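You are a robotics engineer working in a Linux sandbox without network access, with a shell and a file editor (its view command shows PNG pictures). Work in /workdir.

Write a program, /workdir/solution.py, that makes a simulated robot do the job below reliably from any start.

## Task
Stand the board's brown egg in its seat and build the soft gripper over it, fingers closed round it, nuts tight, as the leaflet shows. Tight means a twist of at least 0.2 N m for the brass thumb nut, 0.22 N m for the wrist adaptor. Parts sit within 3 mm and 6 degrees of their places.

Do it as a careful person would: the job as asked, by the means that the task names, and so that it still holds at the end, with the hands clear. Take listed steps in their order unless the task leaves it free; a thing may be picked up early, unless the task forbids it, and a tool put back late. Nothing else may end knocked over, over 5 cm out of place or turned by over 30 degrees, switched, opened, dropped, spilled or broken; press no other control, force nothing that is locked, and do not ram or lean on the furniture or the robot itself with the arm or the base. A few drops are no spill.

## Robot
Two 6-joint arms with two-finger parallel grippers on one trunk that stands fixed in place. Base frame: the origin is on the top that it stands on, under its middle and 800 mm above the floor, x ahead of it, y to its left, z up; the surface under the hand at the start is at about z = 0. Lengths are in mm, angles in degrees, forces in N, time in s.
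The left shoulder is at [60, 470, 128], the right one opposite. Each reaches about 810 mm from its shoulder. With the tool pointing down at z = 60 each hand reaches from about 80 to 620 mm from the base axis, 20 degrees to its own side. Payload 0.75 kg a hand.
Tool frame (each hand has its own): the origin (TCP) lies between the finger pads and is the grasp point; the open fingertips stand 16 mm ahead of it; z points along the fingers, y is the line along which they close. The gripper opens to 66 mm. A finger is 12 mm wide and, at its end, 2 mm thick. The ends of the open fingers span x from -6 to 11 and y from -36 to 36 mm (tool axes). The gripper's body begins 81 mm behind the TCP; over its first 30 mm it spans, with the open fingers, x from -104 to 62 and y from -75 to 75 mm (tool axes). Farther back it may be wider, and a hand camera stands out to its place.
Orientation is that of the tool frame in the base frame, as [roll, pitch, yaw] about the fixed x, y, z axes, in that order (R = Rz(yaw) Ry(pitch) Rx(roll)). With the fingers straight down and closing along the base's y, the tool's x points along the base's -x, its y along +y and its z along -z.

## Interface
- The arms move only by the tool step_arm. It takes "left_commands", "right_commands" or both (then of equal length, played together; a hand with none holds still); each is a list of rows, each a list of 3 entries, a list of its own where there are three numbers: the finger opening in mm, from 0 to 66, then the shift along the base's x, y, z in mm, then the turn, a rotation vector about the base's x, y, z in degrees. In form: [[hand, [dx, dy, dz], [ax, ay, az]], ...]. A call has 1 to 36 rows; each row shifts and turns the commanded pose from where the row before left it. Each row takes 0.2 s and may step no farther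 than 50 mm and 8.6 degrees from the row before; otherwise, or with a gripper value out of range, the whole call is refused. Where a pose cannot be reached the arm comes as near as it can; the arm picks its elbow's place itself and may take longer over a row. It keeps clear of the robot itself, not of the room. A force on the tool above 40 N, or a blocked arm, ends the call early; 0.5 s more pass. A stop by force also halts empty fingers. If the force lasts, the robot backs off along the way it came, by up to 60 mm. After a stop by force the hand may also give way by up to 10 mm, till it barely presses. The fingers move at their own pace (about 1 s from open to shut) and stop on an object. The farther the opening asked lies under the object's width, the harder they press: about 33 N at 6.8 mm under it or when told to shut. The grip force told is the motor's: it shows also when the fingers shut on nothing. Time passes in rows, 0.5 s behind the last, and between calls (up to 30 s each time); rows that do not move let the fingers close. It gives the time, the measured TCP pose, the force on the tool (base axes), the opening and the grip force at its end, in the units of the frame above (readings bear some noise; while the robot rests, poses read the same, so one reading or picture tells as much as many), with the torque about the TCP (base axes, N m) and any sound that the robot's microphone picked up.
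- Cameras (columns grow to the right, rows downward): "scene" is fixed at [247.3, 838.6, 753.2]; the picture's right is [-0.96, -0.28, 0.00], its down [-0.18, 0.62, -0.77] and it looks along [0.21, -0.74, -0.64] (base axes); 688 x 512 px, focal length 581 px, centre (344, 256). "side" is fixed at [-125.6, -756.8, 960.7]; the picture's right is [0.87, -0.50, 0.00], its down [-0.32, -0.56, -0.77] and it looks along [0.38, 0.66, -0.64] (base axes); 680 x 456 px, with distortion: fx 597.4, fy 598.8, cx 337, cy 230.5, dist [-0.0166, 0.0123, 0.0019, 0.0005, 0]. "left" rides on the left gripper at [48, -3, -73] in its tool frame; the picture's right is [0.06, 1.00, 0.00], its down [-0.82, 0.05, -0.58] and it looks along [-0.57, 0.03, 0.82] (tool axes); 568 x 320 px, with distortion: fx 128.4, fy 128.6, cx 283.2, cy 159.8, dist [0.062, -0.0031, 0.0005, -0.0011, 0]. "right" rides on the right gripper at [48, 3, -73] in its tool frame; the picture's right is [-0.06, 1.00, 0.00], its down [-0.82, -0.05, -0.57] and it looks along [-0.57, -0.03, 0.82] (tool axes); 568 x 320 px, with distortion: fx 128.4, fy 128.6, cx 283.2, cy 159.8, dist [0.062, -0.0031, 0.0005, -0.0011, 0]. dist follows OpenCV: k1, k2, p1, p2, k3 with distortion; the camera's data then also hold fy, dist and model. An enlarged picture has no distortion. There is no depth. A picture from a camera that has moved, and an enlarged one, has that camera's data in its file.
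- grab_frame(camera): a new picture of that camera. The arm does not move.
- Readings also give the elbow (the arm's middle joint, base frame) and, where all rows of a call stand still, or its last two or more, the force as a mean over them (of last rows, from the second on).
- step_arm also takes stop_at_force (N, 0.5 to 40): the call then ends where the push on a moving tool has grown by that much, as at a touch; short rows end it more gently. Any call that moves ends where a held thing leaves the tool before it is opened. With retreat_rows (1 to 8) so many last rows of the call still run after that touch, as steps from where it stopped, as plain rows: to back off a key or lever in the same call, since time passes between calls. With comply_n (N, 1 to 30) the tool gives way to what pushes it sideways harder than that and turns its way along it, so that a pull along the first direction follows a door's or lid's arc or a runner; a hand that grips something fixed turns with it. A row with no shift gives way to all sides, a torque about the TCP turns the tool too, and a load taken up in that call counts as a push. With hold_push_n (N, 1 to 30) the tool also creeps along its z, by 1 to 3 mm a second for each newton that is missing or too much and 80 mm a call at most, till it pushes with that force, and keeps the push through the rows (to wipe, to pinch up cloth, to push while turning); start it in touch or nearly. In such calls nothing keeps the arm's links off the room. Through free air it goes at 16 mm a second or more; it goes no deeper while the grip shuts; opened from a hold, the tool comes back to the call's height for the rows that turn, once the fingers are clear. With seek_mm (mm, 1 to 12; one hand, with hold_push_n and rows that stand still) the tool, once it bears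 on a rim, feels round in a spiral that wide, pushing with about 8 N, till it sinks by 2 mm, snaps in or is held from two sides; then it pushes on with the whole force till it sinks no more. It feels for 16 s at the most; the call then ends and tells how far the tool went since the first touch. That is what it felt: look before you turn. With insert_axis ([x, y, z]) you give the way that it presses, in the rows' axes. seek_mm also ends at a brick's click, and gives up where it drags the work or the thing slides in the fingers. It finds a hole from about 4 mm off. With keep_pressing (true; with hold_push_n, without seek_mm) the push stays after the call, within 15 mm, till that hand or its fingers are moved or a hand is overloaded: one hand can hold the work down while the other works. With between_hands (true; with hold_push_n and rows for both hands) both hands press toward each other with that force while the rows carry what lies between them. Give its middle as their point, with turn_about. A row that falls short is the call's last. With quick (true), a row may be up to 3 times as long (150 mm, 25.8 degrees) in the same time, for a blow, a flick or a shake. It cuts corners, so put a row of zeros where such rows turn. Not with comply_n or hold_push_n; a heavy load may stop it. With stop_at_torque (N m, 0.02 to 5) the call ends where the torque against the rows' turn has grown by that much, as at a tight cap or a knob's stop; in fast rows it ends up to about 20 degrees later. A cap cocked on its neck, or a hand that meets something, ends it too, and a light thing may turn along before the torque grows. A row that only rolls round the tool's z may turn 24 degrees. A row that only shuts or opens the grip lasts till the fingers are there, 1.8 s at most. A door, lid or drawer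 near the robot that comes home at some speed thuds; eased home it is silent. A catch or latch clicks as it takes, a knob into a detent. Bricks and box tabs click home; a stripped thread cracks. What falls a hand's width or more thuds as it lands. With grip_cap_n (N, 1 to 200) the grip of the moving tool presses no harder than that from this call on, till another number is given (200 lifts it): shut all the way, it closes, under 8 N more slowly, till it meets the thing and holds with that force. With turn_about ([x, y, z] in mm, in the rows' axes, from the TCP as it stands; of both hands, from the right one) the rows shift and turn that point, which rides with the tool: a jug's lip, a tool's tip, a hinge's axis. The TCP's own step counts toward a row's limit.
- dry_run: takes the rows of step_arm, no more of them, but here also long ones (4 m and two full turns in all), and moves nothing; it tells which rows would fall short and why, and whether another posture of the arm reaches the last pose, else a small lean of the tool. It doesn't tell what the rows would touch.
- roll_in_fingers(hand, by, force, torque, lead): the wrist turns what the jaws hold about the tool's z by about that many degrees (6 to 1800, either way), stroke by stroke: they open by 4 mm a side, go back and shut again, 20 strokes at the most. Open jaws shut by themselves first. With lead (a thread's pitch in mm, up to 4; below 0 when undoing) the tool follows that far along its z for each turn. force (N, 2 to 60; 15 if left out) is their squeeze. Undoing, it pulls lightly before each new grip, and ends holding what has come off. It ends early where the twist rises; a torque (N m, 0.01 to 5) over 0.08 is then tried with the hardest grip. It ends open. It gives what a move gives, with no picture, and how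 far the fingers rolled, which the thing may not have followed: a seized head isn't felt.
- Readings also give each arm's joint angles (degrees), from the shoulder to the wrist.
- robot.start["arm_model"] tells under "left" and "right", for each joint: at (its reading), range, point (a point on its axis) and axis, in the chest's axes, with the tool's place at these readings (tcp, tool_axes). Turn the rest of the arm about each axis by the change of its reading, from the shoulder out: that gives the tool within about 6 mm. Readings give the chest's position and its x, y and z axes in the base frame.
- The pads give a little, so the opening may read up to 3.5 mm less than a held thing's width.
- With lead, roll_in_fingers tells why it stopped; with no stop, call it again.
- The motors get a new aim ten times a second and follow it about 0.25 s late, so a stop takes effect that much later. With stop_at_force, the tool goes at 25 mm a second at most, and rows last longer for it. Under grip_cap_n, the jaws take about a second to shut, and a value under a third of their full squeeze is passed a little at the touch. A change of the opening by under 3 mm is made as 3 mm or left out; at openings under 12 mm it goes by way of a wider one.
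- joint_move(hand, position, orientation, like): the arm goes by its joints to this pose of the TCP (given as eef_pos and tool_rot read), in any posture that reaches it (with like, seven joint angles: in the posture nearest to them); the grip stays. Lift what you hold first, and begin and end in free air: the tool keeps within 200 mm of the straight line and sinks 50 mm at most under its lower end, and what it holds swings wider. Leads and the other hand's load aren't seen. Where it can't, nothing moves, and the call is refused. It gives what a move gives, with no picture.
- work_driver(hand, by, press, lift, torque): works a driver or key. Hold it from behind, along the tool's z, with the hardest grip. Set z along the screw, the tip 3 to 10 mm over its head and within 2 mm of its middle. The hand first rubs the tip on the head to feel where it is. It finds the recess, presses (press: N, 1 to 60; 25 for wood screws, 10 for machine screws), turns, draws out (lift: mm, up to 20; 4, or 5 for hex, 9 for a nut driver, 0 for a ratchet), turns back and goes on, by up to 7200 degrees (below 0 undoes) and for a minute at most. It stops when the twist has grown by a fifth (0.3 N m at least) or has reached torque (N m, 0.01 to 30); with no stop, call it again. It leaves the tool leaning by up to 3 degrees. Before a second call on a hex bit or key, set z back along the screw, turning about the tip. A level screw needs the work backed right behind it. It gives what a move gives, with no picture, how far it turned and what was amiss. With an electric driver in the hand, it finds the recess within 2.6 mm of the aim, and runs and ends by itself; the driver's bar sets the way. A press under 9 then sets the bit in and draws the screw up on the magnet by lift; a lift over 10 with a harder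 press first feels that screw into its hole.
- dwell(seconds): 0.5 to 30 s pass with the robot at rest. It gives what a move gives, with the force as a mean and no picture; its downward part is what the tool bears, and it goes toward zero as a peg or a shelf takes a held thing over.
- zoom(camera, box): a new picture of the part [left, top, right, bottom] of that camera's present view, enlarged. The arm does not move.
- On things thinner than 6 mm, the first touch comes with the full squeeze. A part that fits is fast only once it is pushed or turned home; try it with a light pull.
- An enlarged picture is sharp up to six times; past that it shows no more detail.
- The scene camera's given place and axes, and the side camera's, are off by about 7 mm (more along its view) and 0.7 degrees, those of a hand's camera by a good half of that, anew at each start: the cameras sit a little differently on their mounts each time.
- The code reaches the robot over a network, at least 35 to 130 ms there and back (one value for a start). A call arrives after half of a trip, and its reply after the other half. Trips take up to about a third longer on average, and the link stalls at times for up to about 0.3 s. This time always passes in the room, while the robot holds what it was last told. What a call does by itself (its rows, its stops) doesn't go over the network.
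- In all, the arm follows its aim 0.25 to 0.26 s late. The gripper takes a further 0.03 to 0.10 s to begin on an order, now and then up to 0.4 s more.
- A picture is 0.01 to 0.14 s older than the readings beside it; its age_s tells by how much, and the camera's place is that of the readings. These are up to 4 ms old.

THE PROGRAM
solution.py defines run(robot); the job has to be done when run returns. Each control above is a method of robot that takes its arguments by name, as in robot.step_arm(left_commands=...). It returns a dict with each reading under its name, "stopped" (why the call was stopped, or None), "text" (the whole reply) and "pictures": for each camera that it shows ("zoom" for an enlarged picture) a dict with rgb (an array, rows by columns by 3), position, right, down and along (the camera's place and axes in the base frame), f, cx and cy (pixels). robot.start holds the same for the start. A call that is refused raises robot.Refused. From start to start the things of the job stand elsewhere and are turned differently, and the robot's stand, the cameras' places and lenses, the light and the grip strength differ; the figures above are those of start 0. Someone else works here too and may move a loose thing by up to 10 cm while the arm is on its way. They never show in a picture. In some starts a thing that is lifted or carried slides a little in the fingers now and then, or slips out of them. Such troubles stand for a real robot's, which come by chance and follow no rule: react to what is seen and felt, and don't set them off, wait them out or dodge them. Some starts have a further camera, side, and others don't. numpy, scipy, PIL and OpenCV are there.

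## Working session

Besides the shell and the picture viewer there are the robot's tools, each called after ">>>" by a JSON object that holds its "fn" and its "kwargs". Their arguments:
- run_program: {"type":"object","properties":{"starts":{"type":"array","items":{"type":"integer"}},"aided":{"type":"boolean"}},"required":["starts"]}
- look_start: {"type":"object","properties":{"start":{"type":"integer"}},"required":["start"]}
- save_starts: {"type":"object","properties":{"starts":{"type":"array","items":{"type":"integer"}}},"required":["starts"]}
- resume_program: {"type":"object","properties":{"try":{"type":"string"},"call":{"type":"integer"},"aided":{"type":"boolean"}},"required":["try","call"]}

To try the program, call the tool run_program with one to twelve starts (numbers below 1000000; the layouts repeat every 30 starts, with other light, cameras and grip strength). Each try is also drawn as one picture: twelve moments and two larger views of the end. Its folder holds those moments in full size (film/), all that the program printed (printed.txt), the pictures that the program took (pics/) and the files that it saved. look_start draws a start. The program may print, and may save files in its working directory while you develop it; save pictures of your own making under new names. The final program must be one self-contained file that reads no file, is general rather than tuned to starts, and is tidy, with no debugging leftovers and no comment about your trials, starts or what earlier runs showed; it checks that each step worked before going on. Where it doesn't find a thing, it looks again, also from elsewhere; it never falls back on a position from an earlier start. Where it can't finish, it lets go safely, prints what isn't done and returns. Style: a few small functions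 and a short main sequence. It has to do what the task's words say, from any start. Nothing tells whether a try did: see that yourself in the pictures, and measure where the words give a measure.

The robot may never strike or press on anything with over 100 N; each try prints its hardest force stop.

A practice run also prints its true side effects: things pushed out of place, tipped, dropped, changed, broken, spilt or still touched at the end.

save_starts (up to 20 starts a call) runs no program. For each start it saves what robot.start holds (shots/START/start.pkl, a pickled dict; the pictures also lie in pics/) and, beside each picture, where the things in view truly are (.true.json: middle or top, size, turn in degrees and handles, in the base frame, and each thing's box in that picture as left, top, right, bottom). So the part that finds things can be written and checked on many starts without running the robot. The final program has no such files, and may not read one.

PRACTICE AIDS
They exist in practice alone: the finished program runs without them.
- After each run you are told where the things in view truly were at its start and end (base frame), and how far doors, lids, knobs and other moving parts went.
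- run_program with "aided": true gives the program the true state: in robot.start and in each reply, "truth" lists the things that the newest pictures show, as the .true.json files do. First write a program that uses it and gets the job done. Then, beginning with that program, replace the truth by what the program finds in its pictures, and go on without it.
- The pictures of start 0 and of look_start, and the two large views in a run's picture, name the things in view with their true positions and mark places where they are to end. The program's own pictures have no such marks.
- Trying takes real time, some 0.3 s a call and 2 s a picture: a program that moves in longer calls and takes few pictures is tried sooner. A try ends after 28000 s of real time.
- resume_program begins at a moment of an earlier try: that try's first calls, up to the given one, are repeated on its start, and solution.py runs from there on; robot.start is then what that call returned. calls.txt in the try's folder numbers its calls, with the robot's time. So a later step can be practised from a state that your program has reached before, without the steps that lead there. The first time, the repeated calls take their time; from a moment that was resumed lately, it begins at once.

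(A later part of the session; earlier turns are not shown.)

```bash
cd /workdir; cat src/e_arm.py
```

```text
# -------------------------------------------------------------------------------------------------- arms

UPPER_ARM, FOREARM, WRIST, BEND = 305.9, 300.0, 199.8, 11.31
LOW, HIGH = np.array([-100, -95, 23, -168, 14, -168]), np.array([100, 66, 165, 168, 121, 168])
FRICTION = np.array([.22, .55, .45, .12, .15, .22])
STIFFNESS = np.array([.8, 2, 1.4, .5, .5, .3])
PLAY = np.array([.05, .06, .1, .12, .12, .15])
WIDEST = 66
ROUGHLY = np.array([1, 1, 1, 1.5, 1.5, 1.5])
HAND = Shape().block(rect(-22, 26, -76, 76), -100, -76).block(rect(-112, -30, -22, 22), -135, -90)
HAND = HAND.block(rect(24, 62, -10, 10), -100, -75).block(rect(-32, 32, -32, 32), -225, -100).done()
LINK = Shape().block(rect(-34, 34, -34, 34), -25, 320).done()


def spin(axis, degrees):
    """Like about(), for the y or z axis, and quicker."""
    i, j = (2, 0) if axis is Y else (0, 1)
    T = np.tile(np.eye(4), np.shape(degrees) + (1, 1))
    T[..., i, i] = T[..., j, j] = np.cos(np.radians(degrees))
    T[..., j, i] = np.sin(np.radians(degrees))
    T[..., i, j] = -T[..., j, i]
    return T


def links(base, side, q):
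    """The frames of upper arm, forearm and tool at the joint angles q."""
    q1, q2, q3, q4, q5, q6 = np.moveaxis(q, -1, 0)
    upper = base @ spin(Z, side * q1) @ spin(Y, q2 + BEND)
    fore = upper @ along(Z, UPPER_ARM) @ spin(Y, q3 - BEND)
    wrist = fore @ along(Z, FOREARM) @ spin(Z, side * q4) @ spin(Y, q5) @ spin(Z, side * q6)
    return upper, fore, wrist @ along(Z, WRIST)


def joint_angles(base, side, tool):
    """The joint angles for a pose of the tool, with the elbow up and the wrist bent forward."""
    tool = inv(base) @ tool
    x, y, z = np.moveaxis(move(tool, -WRIST * Z), -1, 0)
    cos = (x * x + y * y + z * z - UPPER_ARM ** 2 - FOREARM ** 2) / (2 * UPPER_ARM * FOREARM)
    elbow = np.arccos(np.clip(cos, -1, 1))
    lean = np.arctan2(np.hypot(x, y), z) - np.arctan2(FOREARM * np.sin(elbow), UPPER_ARM + FOREARM * np.cos(elbow))
    waist, lean, elbow = np.degrees([np.arctan2(y, x), lean, elbow])
    R = spin(Y, -lean - elbow) @ spin(Z, -waist) @ tool
    roll, pitch, turn = np.degrees([np.arctan2(R[..., 1, 2], R[..., 0, 2]), np.arccos(R[..., 2, 2].clip(-1, 1)),
                                    np.arctan2(R[..., 2, 1], -R[..., 2, 0])])
    return np.stack([side * waist, lean - BEND, elbow + BEND, side * roll, pitch, side * turn], -1)


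def steps_between(a, b):
    """The shifts and turns, in the base's axes, that lead from the poses a to the poses b."""
    return np.concatenate([b[..., :3, 3] - a[..., :3, 3], twist(b @ inv(a))[..., 3:]], -1)


def leeway(q):
    """How far the joints are from the ends of their useful range. A nearly straight elbow steers badly."""
    return np.minimum((q - LOW) * (1, 1, .25, 1, 1, 1), HIGH - q).min(-1)


@lru_cache(64)
def hand_spheres(opening):
    """Spheres that cover the hand, as x, y, z and radius in the tool frame."""
    finger = [(x, y, z, 0) for z in (15.5, 11, 6, 0, -7, -15) for y in (.1 * (15.5 - z), 2 + .44 * (15.5 - z))
              for x in np.linspace(-.8 - .36 * (15.5 - z), 9 + .22 * (15.5 - z), 3 + (z < 8) + (z < -3))]
    finger += [(x, y, z, r) for y, z, r, xs in ((12, -24, 9, (-8, 1, 11)), (15, -37, 11, (-12, 1, 13)),
                                                (16, -53, 13, (-16, 1, 18)), (16, -70, 13, (-9, 9))) for x in xs]
    fingers = [(x, side * (y + opening / 2), z, r) for x, y, z, r in finger for side in (1, -1)]
    rail = [(x, y, z, 7) for x, z in ((-24, -97), (-13, -87), (13, -87), (24, -97)) for y in np.linspace(-69, 69, 13)]
    rail += [(x, y, z, 0) for x, z in ((-30, -96), (-19, -81), (19, -81), (30, -96)) for y in (-75, 75)]
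    cameras = [(x, y, z, 13.5) for x, z in ((-96, -111), (-78, -119)) for y in (-10, 10)]
    cameras += [(x, y, z, 2) for x, z in ((-109, -116), (-101, -97), (-64, -114)) for y in (-19, 19)]
    body = [(53, -83, 12.5), (35, -84, 7), (-33, -94, 11), (-52, -125, 13), (-24, -120, 21), (-2, -120, 20),
            (0, -160, 36), (0, -200, 40)]
    return np.array(fingers + rail + cameras + [(x, 0, z, r) for x, z, r in body])


class Arm:
    """One arm: its motors' angles, and the errors that tell where its tool truly is."""

    def __init__(self, robot, name):
        self.robot, self.name, self.side = robot, name, 1 if name == 'right' else -1
        chest = frame(np.array(robot.start['chest axes']).T, robot.start['chest position'])
        self.shoulder = pose(at=move(chest, np.array(robot.start['arm_model'][name]['point'][1])))
        self.errors = np.zeros(18)  # the shoulder's twist, the joints' offsets, the joints' passing play
        self.parent, self.span, self.load, self.moored = None, slice(0), None, False
        self.travel, self.opening, self.girth, self.q = 0, WIDEST, 0, np.zeros(6)
        self.read(robot.start)

    def read(self, reply):
        axes = Rotation.from_euler('xyz', reply[self.name + '_tool_rot'], degrees=True).as_matrix()
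        self.reading = frame(axes, reply[self.name + '_eef_pos'])
        before, self.q = self.q, joint_angles(self.shoulder, self.side, self.reading)
        self.travel += abs(self.q - before).sum()
        self.width = float(np.clip(reply[self.name + '_grip_width'], 0, WIDEST))
        self.force = np.array(reply[self.name + '_wrist_force'])
        self.torque = np.array(reply[self.name + '_wrist_torque'])
        wrists = self.tool(self.q + .01 * np.eye(7, 6, -1)) @ along(Z, -WRIST)
        torques = steps_between(wrists[0], wrists[1:]) / .01 @ np.r_[np.degrees(self.force) / 1000, self.torque]
        if not self.moored:  # the forces read falsely while the hand grips something that is screwed down
            self.lag = np.clip(.3 * np.tanh((self.q - before) / .3) * FRICTION - torques / STIFFNESS, -FRICTION, FRICTION)

    def frames(self, q, errors=None):
        errors = self.errors if errors is None else errors
        return links(self.shoulder @ untwist(errors[..., :6]), self.side, q + errors[..., 6:12] + errors[..., 12:])

    def tool(self, q):
        return self.frames(q)[2]

    def joints(self, tool):
        base = self.shoulder @ untwist(self.errors[:6])
        return joint_angles(base, self.side, tool) - self.errors[6:12] - self.errors[12:]

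    def world(self):
        return self.tool(self.q)

    def slope(self):
        return twist(inv(self.world()) @ self.frames(self.q, self.errors + .01 * np.eye(18))[2]).T / .01

    def nudge(self, step):
        self.errors = self.errors + step

    def bodies(self):
        upper, fore, tool = self.frames(self.q)
        return [(jaws_shape(round(self.width)), tool), (HAND, tool), (LINK, fore), (LINK, upper)]

    def spheres(self, q, opening=None, laden=True):
        """Centres and radii of spheres that cover the arm and its load at each of the joint angles q."""
        _, fore, tool = self.frames(q)
        hand = hand_spheres(round(self.width if opening is None else opening))
        if laden and self.load is not None:
            hand = np.r_[hand, np.pad(move(self.load.local, self.load.shape.points), ((0, 0), (0, 1)))]
        centres = np.concatenate([move(tool, hand[:, :3]), move(fore, np.outer(range(0, 300, 50), Z))], -2)
        return centres, np.r_[hand[:, 3], [42] * 6]

    def play(self, steps, rest=0, **options):
        """Runs rows of shift and turn, and then some still rows. Tells why they were stopped, if at all."""
        splits = 1 + (norm(steps.reshape(-1, 2, 3), axis=2) / (49, 25 if 'quick' in options else 8.5)).max(1).astype(int)
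        steps = np.pad(np.repeat(steps / splits[:, None], splits, 0), ((0, rest), (0, 0)))
        rows = [[float(self.opening), step[:3].tolist(), step[3:].tolist()] for step in steps]
        for first in range(0, len(rows), 36):
            reply = self.robot.step_arm(**{self.name + '_commands': rows[first:first + 36]}, **options)
            self.read(reply)
            if reply['stopped']:
                break
        return reply['stopped']

    def follow(self, path, lags, **options):
        """Runs through joint angles, a row each, aiming past them by the lags and by the sag under gravity."""
        _, fore, tool = links(self.shoulder, self.side, path[:, None] + .01 * np.eye(7, 6, -1))
        heights = .05 * fore[..., 2, 3] + .145 * move(tool, -96 * Z)[..., 2]
        aims = links(self.shoulder, self.side, path + lags + (heights[:, 1:] - heights[:, :1]) / .01 / STIFFNESS)[2]
        self.lag = lags[-1]
        return self.play(steps_between(aims[:-1], aims[1:]), **options)

    def send(self, path, **options):
        """Runs along a path of joint angles, and pushes each joint through its friction."""
        path, lags = np.r_[[self.q], path], [self.lag]
        for step in np.diff(path, axis=0):
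            lags.append(np.clip(lags[-1] + step * FRICTION / .15, -FRICTION, FRICTION))
        return self.follow(path, lags, **options)

    def set_jaws(self, opening, squeeze=None):
        self.opening, self.moored = min(opening, WIDEST), False
        self.play(np.zeros((0, 6)), rest=1, **({} if squeeze is None else {'grip_cap_n': squeeze}))

    def gripping(self):
        """Whether the jaws are still kept apart by what they closed on."""
        return self.width > .7 * self.girth - 3

    def push(self, axis, force, rest, **options):
        return self.play(np.zeros((0, 6)), rest, hold_push_n=force, insert_axis=axis.tolist(), **options)

    def press(self, axis, force):
        """Creeps along an axis till the tool pushes with this force and gets no farther."""
        for _ in range(6):
            before = self.world()
            if self.push(axis, force, 6) or (self.world() - before)[:3, 3] @ axis < .4:
                break

    def ease(self, axis):
        """Takes off a push, which would otherwise stay."""
        for _ in range(3):
            if self.bearing(axis) > 3:
                self.push(axis, 1, 12)

    def feel(self, axis, force, width):
        """Feels round on a rim for the opening."""
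        self.push(axis, force, 2, seek_mm=width)

    def bearing(self, axis):
        """The force with which the tool bears on something along an axis, beyond the joints' friction."""
        rates = self.joints(pose(at=axis) @ self.world()) - self.q
        return -self.force @ axis - 1000 * np.radians(abs(rates)) @ (FRICTION * STIFFNESS)

    def error(self, held, goal):
        return twist(inv(goal) @ self.world() @ held)

    def correct(self, held, goal, tolerance, **options):
        """One small step that brings a frame held by the tool near its goal, in spite of friction and scatter."""
        rng, probes = np.random.default_rng(0), self.tool(self.q + .01 * np.eye(6))
        error = self.error(held, goal) / tolerance
        effect = (twist(inv(goal) @ probes @ held) / tolerance - error) / .01
        forward = steps_between(self.world(), probes) / .01
        best, scatter = -error @ np.linalg.solve(effect, forward), rng.normal(size=(32, 1, 6))
        longest = max(3, norm(best[:3]))
        lags = (self.lag + .3 * FRICTION * rng.normal(size=scatter.shape)).clip(-FRICTION, FRICTION)
        for size in (1.5, .7, .3):
            steps = best + size * rng.normal(size=(200, 6)) * (1, 1, 1, .2, .2, .2)
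            steps[::2, 3:] = 0
            steps *= np.minimum(1, longest / norm(steps[:, :3], axis=1))[:, None]
            sizes = norm(steps.reshape(-1, 2, 3), axis=2)
            sizes = np.minimum(.8 * sizes, (.35, .27) + sizes * (.12, 0)).repeat(3, 1)
            pushes = (steps + sizes * scatter) @ np.linalg.inv(forward)
            moves = pushes + .8 * (lags - (lags + pushes).clip(-FRICTION, FRICTION))
            best = steps[np.hypot(.8, norm(error + moves @ effect, axis=2)).mean(0).argmin()]
        return self.play(best[None], **options)

    def lead(self, held, goals, tolerance=ROUGHLY):
        """Takes a held frame through poses that lie close together. It gives up where it meets resistance."""
        for goal in goals:
            way = unit((goal - self.world() @ held)[:3, 3])
            if self.correct(held, goal, tolerance) or self.bearing(way) > 11:
                self.ease(way)
                raise Setback(f'the {self.name} hand met something')

    def settle(self, held, goal, tolerance, tries=10):
        """Brings a held frame within the tolerance of its goal, as far as it can."""
        for _ in range(tries):
            if abs(self.error(held, goal) / tolerance).max() > 1:
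                self.lead(held, [goal], tolerance)

    def glide(self, held, start, goal, stride=12):
        """Leads a held frame along a straight way."""
        way = twist(inv(start) @ goal)
        count = int(max(norm(way[:3]) / stride, norm(way[3:]) / 5)) + 1
        self.lead(held, start @ untwist(np.outer(np.arange(1, count + 1) / count, way)))

    def near(self, q):
        return norm(self.error(pose(), self.tool(q)) / np.repeat((16, 4), 3)) < 1

    def paced(self, waypoints, speed):
        """Joint angles through the waypoints, a row apart at this speed, starting and ending softly."""
        waypoints = np.r_[[self.q], np.reshape(waypoints, (-1, 6))]
        fine = np.concatenate([np.linspace(a, b, 12, endpoint=False) for a, b in zip(waypoints, waypoints[1:])]
                              + [waypoints[-1:]])
        tools = self.tool(fine)
        steps = twist(inv(tools[:-1]) @ tools[1:])
        rows = np.max([norm(steps[:, :3], axis=1) / (.2 * speed), norm(steps[:, 3:], axis=1) / min(6.5, speed / 12),
                       abs(np.diff(fine, axis=0)).max(1) / 12], axis=0)
        rows = np.r_[0, np.cumsum(rows + 1e-9)]
        count = int(np.ceil(rows[-1]))
        pace = np.r_[.4, np.ones(count - 1), .6] if count > 2 else np.ones(count)
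        marks = np.cumsum(pace) / pace.sum() * rows[-1]
        return np.stack([np.interp(marks, rows, column) for column in fine.T], 1)
```

```bash
cd /workdir; cat src/d_belief.py src/f_space.py src/g_cell.py
```

```text
# ------------------------------------------------------------------------------------------------ belief

class Thing:
    """Something rigid, placed in the frame of its parent, or in the base frame."""

    def __init__(self, shape, local, parent=None, sway=np.zeros(6)):
        self.shape, self.local, self.parent, self.sway, self.span = shape, local, parent, sway, slice(0)

    def drift(self, scale):
        """The doubt that a push of this size adds."""
        return spread(np.minimum(np.multiply(scale, self.sway), (60, 60, 1, 1, 1, 15)))

    def world(self):
        return self.local if self.parent is None else self.parent.world() @ self.local

    def slope(self):
        return np.eye(6)

    def nudge(self, step):
        self.local = self.local @ untwist(step)


class Belief:
    """A Kalman filter over the errors of all things, arms and cameras."""

    def __init__(self):
        self.nodes, self.cov = [], np.zeros((0, 0))

    def reset(self, node, doubt):
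        """Takes a node in, or forgets what was learnt about its errors."""
        if node not in self.nodes:
            self.nodes.append(node)
            node.span = slice(len(self.cov), len(self.cov) + len(doubt))
            self.cov = np.pad(self.cov, (0, len(doubt)))
        self.cov[node.span] = self.cov[:, node.span] = 0
        return self.loosen(node, doubt)

    def loosen(self, node, doubt):
        self.cov[node.span, node.span] += doubt
        return node

    def jolt(self, thing, scale=1):
        """Allows for a thing, and for all that it stands on, having been pushed."""
        while isinstance(thing, Thing):
            thing = self.loosen(thing, thing.drift(scale)).parent

    def slope(self, thing, other):
        """How the pose of a thing, seen from another, depends on all the errors."""
        slope, back = np.zeros((6, len(self.cov))), inv(thing.world())
        for node, sign in ((thing, 1), (other, -1)):
            while node is not None:
                slope[:, node.span] += sign * adjoint(back @ node.world()) @ node.slope()
                node = node.parent
        return slope

    def doubt(self, thing, other):
        slope = self.slope(thing, other)
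        return slope @ self.cov @ slope.T

    def learn(self, thing, camera, fit):
        """Takes in a fit that started from the present belief. No fit counts as exact."""
        slope, doubt = self.slope(thing, camera), self.doubt(thing, camera)
        eye = (inv(thing.world()) @ camera.world())[:3, 3]
        floor = np.linalg.inv(np.eye(6) + fit.info @ thing.shape.vagueness(eye))
        pull = floor @ (fit.info @ fit.step + np.linalg.solve(doubt + 1e-8 * np.eye(6), fit.step))
        gain = self.cov @ slope.T @ np.linalg.inv(np.eye(6) + floor @ fit.info @ doubt)
        self.cov = self.cov - gain @ floor @ fit.info @ slope @ self.cov
        self.cov = (self.cov + self.cov.T) / 2
        for node in self.nodes:
            node.nudge(gain[node.span] @ pull)

    def adopt(self, thing, parent):
        """From now on the thing moves with this parent."""
        slope = self.slope(thing, parent)
        rows = slope @ self.cov
        self.cov[thing.span], self.cov[:, thing.span] = rows, rows.T
        self.cov[thing.span, thing.span] = rows @ slope.T
        thing.local, thing.parent = inv(np.eye(4) if parent is None else parent.world()) @ thing.world(), parent


def loose(where, shift, turn):
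    """The covariance of a pose that may shift, and may turn about a point or in a frame."""
    carry = adjoint(where if np.ndim(where) == 2 else pose(at=where))
    return carry @ spread(np.broadcast_to(shift, 3), np.broadcast_to(turn, 3)) @ carry.T


# ------------------------------------------------------------------------------------------- free space

FAR = 25.0
SURROUNDINGS = Shape().block(rect(-900, 900, -1200, 1200), -200, -23)
SURROUNDINGS = SURROUNDINGS.block(rect(-250, 300, 420, 1000), -30, 70).block(rect(420, 800, -500, 700), -30, 300)
SURROUNDINGS = SURROUNDINGS.block(rect(-150, 300, -900, -420), -30, 30).done()
CEILING = Shape().block(rect(-320, 320, -420, 420), -30, 48).done()
TRUNK = Shape(9).rod(60, 0, 70, 'black').rod(35, 70, 700, 'black')
TRUNK = TRUNK.rod(110, 0, 90, 'black', (60, 470)).rod(110, 0, 90, 'black', (60, -470)).done()


class Obstacles:
    """The convex solids of some placed shapes."""

    def __init__(self, bodies):
        self.solids = []
        for shape, T in bodies:
            for corners, faces in zip(shape.corners, shape.faces):
                corners = move(T, corners)
                self.solids.append((corners.min(0) - FAR, corners.max(0) + FAR, (faces @ inv(T)).astype('f')))

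    def clearance(self, centres, radii):
        """The least gap of each set of spheres, up to FAR."""
        order = np.argsort((centres[..., 2] - radii).ravel())
        points, radii = centres.reshape(-1, 3)[order].astype('f'), np.resize(radii, order.shape)[order].astype('f')
        (x, y, z), gaps = points.T.copy(), np.full(len(points), FAR)
        bottoms = z - radii
        for low, high, planes in self.solids:
            k = np.searchsorted(bottoms, high[2])
            near = np.flatnonzero((abs(x[:k] - (low[0] + high[0]) / 2) < (high[0] - low[0]) / 2 + radii[:k])
                                  & (abs(y[:k] - (low[1] + high[1]) / 2) < (high[1] - low[1]) / 2 + radii[:k]))
            if len(near):
                depth = (planes[:, :3] @ points[near].T + planes[:, 3:]).max(0)
                gaps[near] = np.minimum(gaps[near], depth - radii[near])
        gaps[order] = gaps.copy()
        return gaps.reshape(centres.shape[:-1]).min(-1, initial=FAR)


def effort(a, b):
    """About the seconds that an arm needs between two sets of joint angles."""
    return norm((a - b) / (25, 30, 40, 45, 40, 45), axis=-1)


def escape(arm, q, clearance, need, rng):
    """Joint angles in short steps from q into the open, each step to the roomiest pose nearby."""
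    path, room = [q], clearance(q[None])[0]
    while len(path) < 20 and (room < need).any():
        steps = unit(rng.normal(size=(160, 2, 3))) * rng.uniform((5, 0), (11, 3.5), (160, 2))[..., None]
        tools = arm.tool(path[-1]) @ pivot(-60 * Z, untwist(steps.reshape(-1, 6)))
        q = arm.joints(tools)
        rooms = clearance(q)
        worth = 2 * np.minimum(rooms[:, 0], 4) + .5 * np.minimum(rooms[:, 0], 22) + .3 * tools[:, 2, 3]
        best = np.argmax(worth + 2 * np.minimum(leeway(q), 3))
        path.append(q[best])
        room = rooms[best]


def find_route(arm, goal, clearance, rng, margin=18):
    """Waypoints to the goal that keep clear by the margin, or by what the two ends allow. None if there are none.

    The clearance is twofold: from what is known to be there, and from the layer in which loose things lie.
    """
    ends = np.array([arm.q, goal])
    tools, spare = arm.tool(ends), np.minimum(clearance(ends), margin) - 1.5

    def free(a, b):
        q = np.linspace(a, b, int(effort(a, b) * 16) + 3)
        away = norm(arm.tool(q)[:, None, :3, 3] - tools[:, :3, 3], axis=-1, keepdims=True)
        return (clearance(q) >= np.minimum((spare + away * (.12, .45)).min(1), margin)).all()

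    if free(*ends):
        return ends[1:]
    raised = arm.joints(np.r_[combine(along(Z, [40, 90, 160]), tools), combine(tools, along(Z, [-40, -90]))])
    for count in (60, 240):
        between = ends[0] + rng.uniform(-.1, 1.1, (count, 6)) * (ends[1] - ends[0])
        nodes = np.r_[raised, between + rng.normal((0, -12, -5, 0, 0, 0), (10, 14, 16, 15, 15, 15), (count, 6))]
        nodes = nodes[leeway(nodes) > 0]
        nodes = np.r_[ends, nodes[clearance(nodes).min(1) > 0]]
        costs, checked = effort(nodes[:, None], nodes) + .3, set()
        while len(checked) < 3 * count:
            total, before = dijkstra(costs, indices=1, return_predecessors=True)
            if np.isinf(total[0]):
                break
            path = [0]
            while path[-1] != 1:
                path.append(before[path[-1]])
            for edge in zip(path, path[1:]):
                if edge not in checked and not free(*nodes[list(edge)]):
                    costs[edge] = costs[edge[::-1]] = np.inf
                checked.add(edge)
            if np.isfinite(costs[path[:-1], path[1:]]).all():
                return nodes[path[1:]]


# -------------------------------------------------------------------------------------------- work cell

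BOARD_TOP = 23
PARKED = np.array([-8, -30, 95, 0, 95, 0.])
GAZE = pose((0, -6, 0), (48, 0, -73))
NUDGED, PUSHED, MOVED = (0, 3), (0, 4, 20), (0, 4, 20, 70)


class Camera(Thing):
    """A camera, fixed in the room or riding on an arm."""

    def __init__(self, robot, name, arm=None):
        self.name, self.first = name, View(robot.start['pictures'][name])
        super().__init__(None, self.first.told if arm is None else inv(arm.reading) @ self.first.told, arm)
        self.mounts, self.colours = [self.local], []

    def board_colour(self):
        return np.median(np.vstack(self.colours or [self.first.rgb[::9, ::9].reshape(-1, 3)]), 0)

    def box(self, centre, radius):
        """The part of the picture that shows a ball, at most six times enlarged."""
        size, middle = self.first.size, move(inv(self.world()), centre)
        pixels = self.first.project(middle + radius * np.r_[np.eye(3), -np.eye(3)])
        half = size / 2 * np.clip((np.ptp(pixels, axis=0) / size).max(), 1 / 6, 1)
        middle = np.clip((pixels.min(0) + pixels.max(0)) / 2, half, size - half)
        return np.r_[middle - half, middle + half].round(1).tolist()


class Cell:
    """The robot with all that it knows of the things about it. It can look and move."""

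    def __init__(self, robot):
        self.robot, self.belief, self.parts, self.refuted, self.begun = robot, Belief(), [], [], False
        self.arms = [Arm(robot, name) for name in ('left', 'right')]
        self.fixed = [Camera(robot, name) for name in robot.start['pictures'] if name not in ('left', 'right')]
        for camera in self.fixed:
            self.belief.reset(camera, spread([8, 8, 12], [.8] * 3))
        for arm in self.arms:
            self.belief.reset(arm, spread([4] * 3, [.4, .4, .1], [.8, .8, .8, 2.5, 2.5, 2.5], PLAY))
            arm.camera = self.belief.reset(Camera(robot, arm.name, arm), spread([3.5] * 3, [.3] * 3))
            arm.jaws = self.belief.reset(Thing(None, np.eye(4), arm), np.zeros((6, 6)))
        self.board = Thing(BOARD, np.eye(4), None, (.3, .3, .1, .01, .01, .06))
        self.stand = Thing(STAND, np.eye(4), self.board, (.5, .5, .03, .03, .03, .4))
        self.station = Thing(STATION, np.eye(4), self.board)
        self.mishaps, self.chance = 0, np.random.default_rng(0)

    def things(self):
        return [self.board, self.stand] + self.parts

    def other(self, arm):
        return self.arms[arm is self.arms[0]]

    def whim(self, *shape):
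        """Chance costs that grow with the setbacks, so that a step isn't tried the same way again."""
        return min(self.mishaps, 3) * self.chance.random(shape)

    def stamp(self, view, camera):
        """Gives a view the present beliefs about its camera and about what may block it."""
        view.camera, view.pose = camera, camera.world()
        view.robot = [(arm.jaws, *body) for arm in self.arms for body in arm.bodies()[:1 if arm is camera.parent else 4]]
        view.on_board = inv(self.board.world()) @ view.pose
        return self.refresh(view)

    def refresh(self, view):
        """Brings an older view up to date with the things known now."""
        view.pose = self.board.world() @ view.on_board
        view.blockers = [(t, t.shape, t.world()) for t in self.things()] + view.robot + [(self, TRUNK, pose())]
        return view

    def snap(self, camera, centre=None, radius=None):
        """A new picture: the whole of it, or a ball enlarged."""
        if centre is None:
            view = View(self.robot.grab_frame(camera=camera.name)['pictures'][camera.name])
        else:
            view = View(self.robot.zoom(camera=camera.name, box=camera.box(centre, radius))['pictures']['zoom'])
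        arm = camera.parent
        if arm is not None:
            camera.mounts.append(inv(arm.reading) @ view.told)
            mount = camera.mounts[0] @ untwist(np.median(twist(inv(camera.mounts[0]) @ camera.mounts), 0))
            arm.q = joint_angles(arm.shoulder, arm.side, view.told @ inv(mount))
            kept, play = np.exp(-arm.travel / 25), slice(arm.span.stop - 6, arm.span.stop)
            arm.errors[12:], arm.travel = arm.errors[12:] * kept, 0
            self.belief.cov[play] *= kept
            self.belief.cov[:, play] *= kept
            self.belief.cov[play, play] += spread(PLAY) * (1 - kept ** 2)
        return self.stamp(view, camera)

    def observe(self, thing, view, least=.5, pushes=(0,)):
        """Looks for a thing where it is believed to be, then as if it had had ever larger pushes, and learns from it.

        Tells whether it was there, or None if the view hardly shows that place.
        """
        camera, before = self.stamp(view, view.camera).camera, self.belief.cov.copy()
        if thing.shape is STATION:
            view.blockers = view.blockers[2:]
        seen = view.marks(thing.shape, thing.world(), thing).weights.sum()
        for k, push in enumerate(push for push in pushes if seen > np.clip(5 * push, 8, 100)):
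            self.belief.jolt(thing, push)
            doubt = self.belief.doubt(thing, camera)
            fit = track(thing.shape, thing.world(), doubt, view, thing)
            if fit.score - surprise(fit, doubt) / 300 > least + .03 * k and fit.seen > 8 and surprise(fit, doubt) < 40:
                self.belief.learn(thing, camera, fit)
                self.stamp(view, camera)
                return True
            self.belief.cov = before.copy()
        return None if seen <= max(8, .4 * view.marks(thing.shape, thing.world(), blocked=False).weights.sum()) else False

    def clearance(self, arm, opening=None, without=(), bodies=(), laden=True):
        """A function that tells the free room of the arm and its load at given joint angles."""
        placed = [(t.shape, t.world()) for t in self.things() if t not in without and t is not arm.load]
        obstacles = Obstacles([*placed, *bodies, (SURROUNDINGS, self.board.world()), (TRUNK, pose())])
        return lambda q: obstacles.clearance(*arm.spheres(q, opening, laden))

    def airspace(self, arm):
        """Like clearance, with the other arm as well, and with the height over the loose things beside it."""
        near, low = self.clearance(arm, bodies=self.other(arm).bodies()), Obstacles([(CEILING, self.board.world())])
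        return lambda q: np.stack([near(q), low.clearance(*arm.spheres(q))], -1)

    def travel(self, arm, goal, space):
        """Takes the arm swiftly round all obstacles to these joint angles. Tells whether it got there."""
        for _ in range(3):
            route = None if arm.near(goal) else find_route(arm, goal, space, self.chance)
            if route is not None and arm.send(arm.paced(route, 200), rest=1):
                raise Setback(f'the {arm.name} arm met something')
        return arm.near(goal)

    def go(self, arm, goal):
        """Takes the arm to these joint angles, with the other arm out of the way. It creeps through tight places."""
        if goal is not PARKED:
            self.go(self.other(arm), PARKED)
        if arm.near(goal):
            return
        space = self.airspace(arm)
        for need in ((9, -99), (20, 15)):
            arm.lead(pose(), arm.tool(escape(arm, arm.q, space, need, self.chance))[1:])
            end = escape(arm, goal, space, need, self.chance)[::-1]
            if self.travel(arm, end[0], space):
                way = inv(self.board.world()) @ arm.tool(end)
                if len(way) > 1:
                    self.bearings(self.snap(arm.camera))
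                    arm.lead(pose(), self.board.world() @ way)
                return
        raise Setback(f'the {arm.name} arm has no free way')

    def delay(self, arm, q):
        """About the seconds that it takes to get there."""
        return effort(arm.q, q) + effort(self.other(arm).q, PARKED)

    def viewpoints(self, arm, target, distance, tilts):
        """Free joint angles from which the hand's camera sees a point."""
        looks = combine(spin(Z, np.arange(0, 360, 30)), spin(Y, 180. - np.array(tilts)))
        looks = combine(looks, spin(Z, np.arange(0, 360, 45)))
        q = arm.joints(pose(at=target) @ looks @ along(Z, -distance) @ inv(GAZE))
        q = q[leeway(q) > 2]
        q = q[self.clearance(arm)(q) > 20]
        centres, radii = arm.spheres(q)
        return q[(centres[..., 2] - radii).min(1) > BOARD_TOP + 70]

    def hidden(self, points, eye, without=()):
        """Which of the points the things hide from an eye."""
        return np.any([t.shape.hides(move(inv(t.world()), points), move(inv(t.world()), eye))
                       for t in self.things() if t not in without], 0)

    def look(self, arm, centre, radius):
        """An enlarged picture from a hand's camera, whose place a whole picture has shown."""
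        self.bearings(self.snap(arm.camera))
        return self.snap(arm.camera, centre, radius)

    def examine(self, centre, radius, earlier=(), without=(), arms=None):
        """A close picture of a ball, from another side than the earlier ones."""
        options, probes = [], centre + min(radius / 2, 8) * np.c_[arc(1, step=60), np.full(7, .5)]
        for arm in arms or self.arms:
            for q in self.viewpoints(arm, centre, 175 + radius, (10, 25, 40)):
                eye = (arm.tool(q) @ GAZE)[:3, 3]
                apart = min([50] + [angle(eye - centre, view.pose[:3, 3] - centre) for view in earlier])
                cost = self.delay(arm, q) - apart / 6 - min(leeway(q), 15) / 8 + 2 * self.whim()
                options.append((cost, arm, q, eye))
        options = sorted(options, key=lambda option: option[0])
        if not options:
            raise Setback('no camera gets near enough')
        costs = []
        for cost, _, _, eye in options:
            if cost > min(costs, default=np.inf):
                break
            costs.append(cost + 25 * self.hidden(probes, eye, without).mean())
        _, arm, q, _ = options[np.argmin(costs)]
        self.go(arm, q)
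        return self.look(arm, centre, radius)

    def find_station(self):
        """Finds board and stand in the first pictures, and the cameras' errors with them."""
        xs, ys, yaws = np.arange(200, 520, 6), np.arange(-330, 330, 6), np.arange(-12, 13, 3)
        places = np.stack(np.meshgrid(xs, ys, BOARD_TOP, indexing='ij'), -1)
        edges, votes = STATION.edges[::6], []
        edges = edges[edges[:, 8] >= 0]
        for turn in spin(Z, yaws):
            points, tangents = places + move(turn, edges[:, :3]), move(turn, edges[:, 3:6])
            votes.append(0)
            for view in [camera.first for camera in self.fixed]:
                pixels = view.pixel(points)
                across = (view.pixel(points + tangents) - pixels)[..., ::-1] * (1, -1)
                votes[-1] += cv2.dilate(view.support(pixels, across, 3).mean(-1), np.ones((5, 5)))
        k, i, j = np.unravel_index(np.argmax([cv2.blur(v, (5, 5)) for v in votes]), np.shape(votes))
        self.board.local = pose(yaws[k] * Z, places[i, j, 0])
        self.belief.reset(self.board, spread(15, 15, .1, .02, .02, 2))
        self.belief.reset(self.stand, spread(1.5, 1.5, .1, .05, .05, .8))
        self.belief.reset(self.station, np.zeros((6, 6)))
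        for camera in self.fixed:
            self.observe(self.station, self.stamp(camera.first, camera), .6)
            self.sample_board(camera.first)
        for arm in self.arms:
            self.bearings(self.stamp(arm.camera.first, arm.camera))

    def bearings(self, view):
        """Learns from a whole picture of a hand's camera where that camera is."""
        arm = view.camera.parent
        if arm.load is None:
            arm.jaws.shape = jaws_shape(round(arm.width, 1))
            self.observe(arm.jaws, view, .7)
        self.observe(self.board if self.begun else self.station, view, .64, PUSHED)
        self.review(view)
        self.sample_board(view)

    def review(self, view, also=None, pushes=PUSHED):
        """Learns from a picture where the stand and the large parts on it are. Tells whether any was seen."""
        large = [part for part in self.parts if part.placed and part.shape in (PALM, MANIFOLD)]
        things = dict.fromkeys(large + [self.stand] * self.begun + [also] * (also is not None))
        return any([self.observe(thing, view, .6, pushes) for thing in things])

    def regain(self):
        """Finds board and stand again from the fixed cameras, wherever they have got to."""
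        for camera in self.fixed:
            self.observe(self.board, self.snap(camera), .62, MOVED)
        return any([self.review(self.snap(camera, move(self.stand.world(), 100 * Z), 190), pushes=MOVED)
                    for camera in self.fixed])

    def sample_board(self, view):
        """Notes the board's colour in a picture. All tints are judged by it."""
        spots = move(self.board.world(), grid(rect(-105, 140, -290, 295), 20, 1))
        u, v = view.pixel(spots[view.shows(spots)]).astype(int).T
        if len(u) > 30 and len(view.camera.colours) < 12:
            view.camera.colours.append(view.rgb[v, u])

    def survey(self, spots):
        """Pictures from the hands' cameras that show each spot from two sides, as far as that can be."""
        views, options = [], []
        targets = np.unique((spots / (140, 170, 1000)).round(), axis=0) * (140, 170, 0) + BOARD_TOP * Z
        for arm in self.arms:
            for q in np.vstack([self.viewpoints(arm, target, 380, (10, 30)) for target in targets]):
                eye = arm.tool(q) @ GAZE
                x, y, z = move(inv(eye), spots).T
                shown = (abs(x) < .3 * z) & (abs(y) < .7 * z) & (z < 480)
                shown[shown] = ~self.hidden(spots[shown], eye[:3, 3], self.parts)
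                options.append((arm, q, shown[:, None] * unit(eye[:3, 3] - spots)))
        rays, needs = np.array([option[2] for option in options]), np.ones((len(options), len(spots)))
        while len(views) < 12:
            gains = (needs * rays.any(2)).sum(1)
            best = np.argmax(gains / [6 + self.delay(arm, q) for arm, q, _ in options])
            if gains[best] < .015 * len(spots):
                break
            arm, q, shown = options[best]
            self.go(arm, q)
            views.append(self.look(arm, move(arm.tool(q) @ GAZE, 380 * Z), 150))
            self.observe(self.board if self.begun else self.station, views[-1], .66)
            needs = np.where(shown.any(1), np.where(angle(rays, shown) > 20, needs - .6, needs * .2), needs).clip(0)
        return views
```

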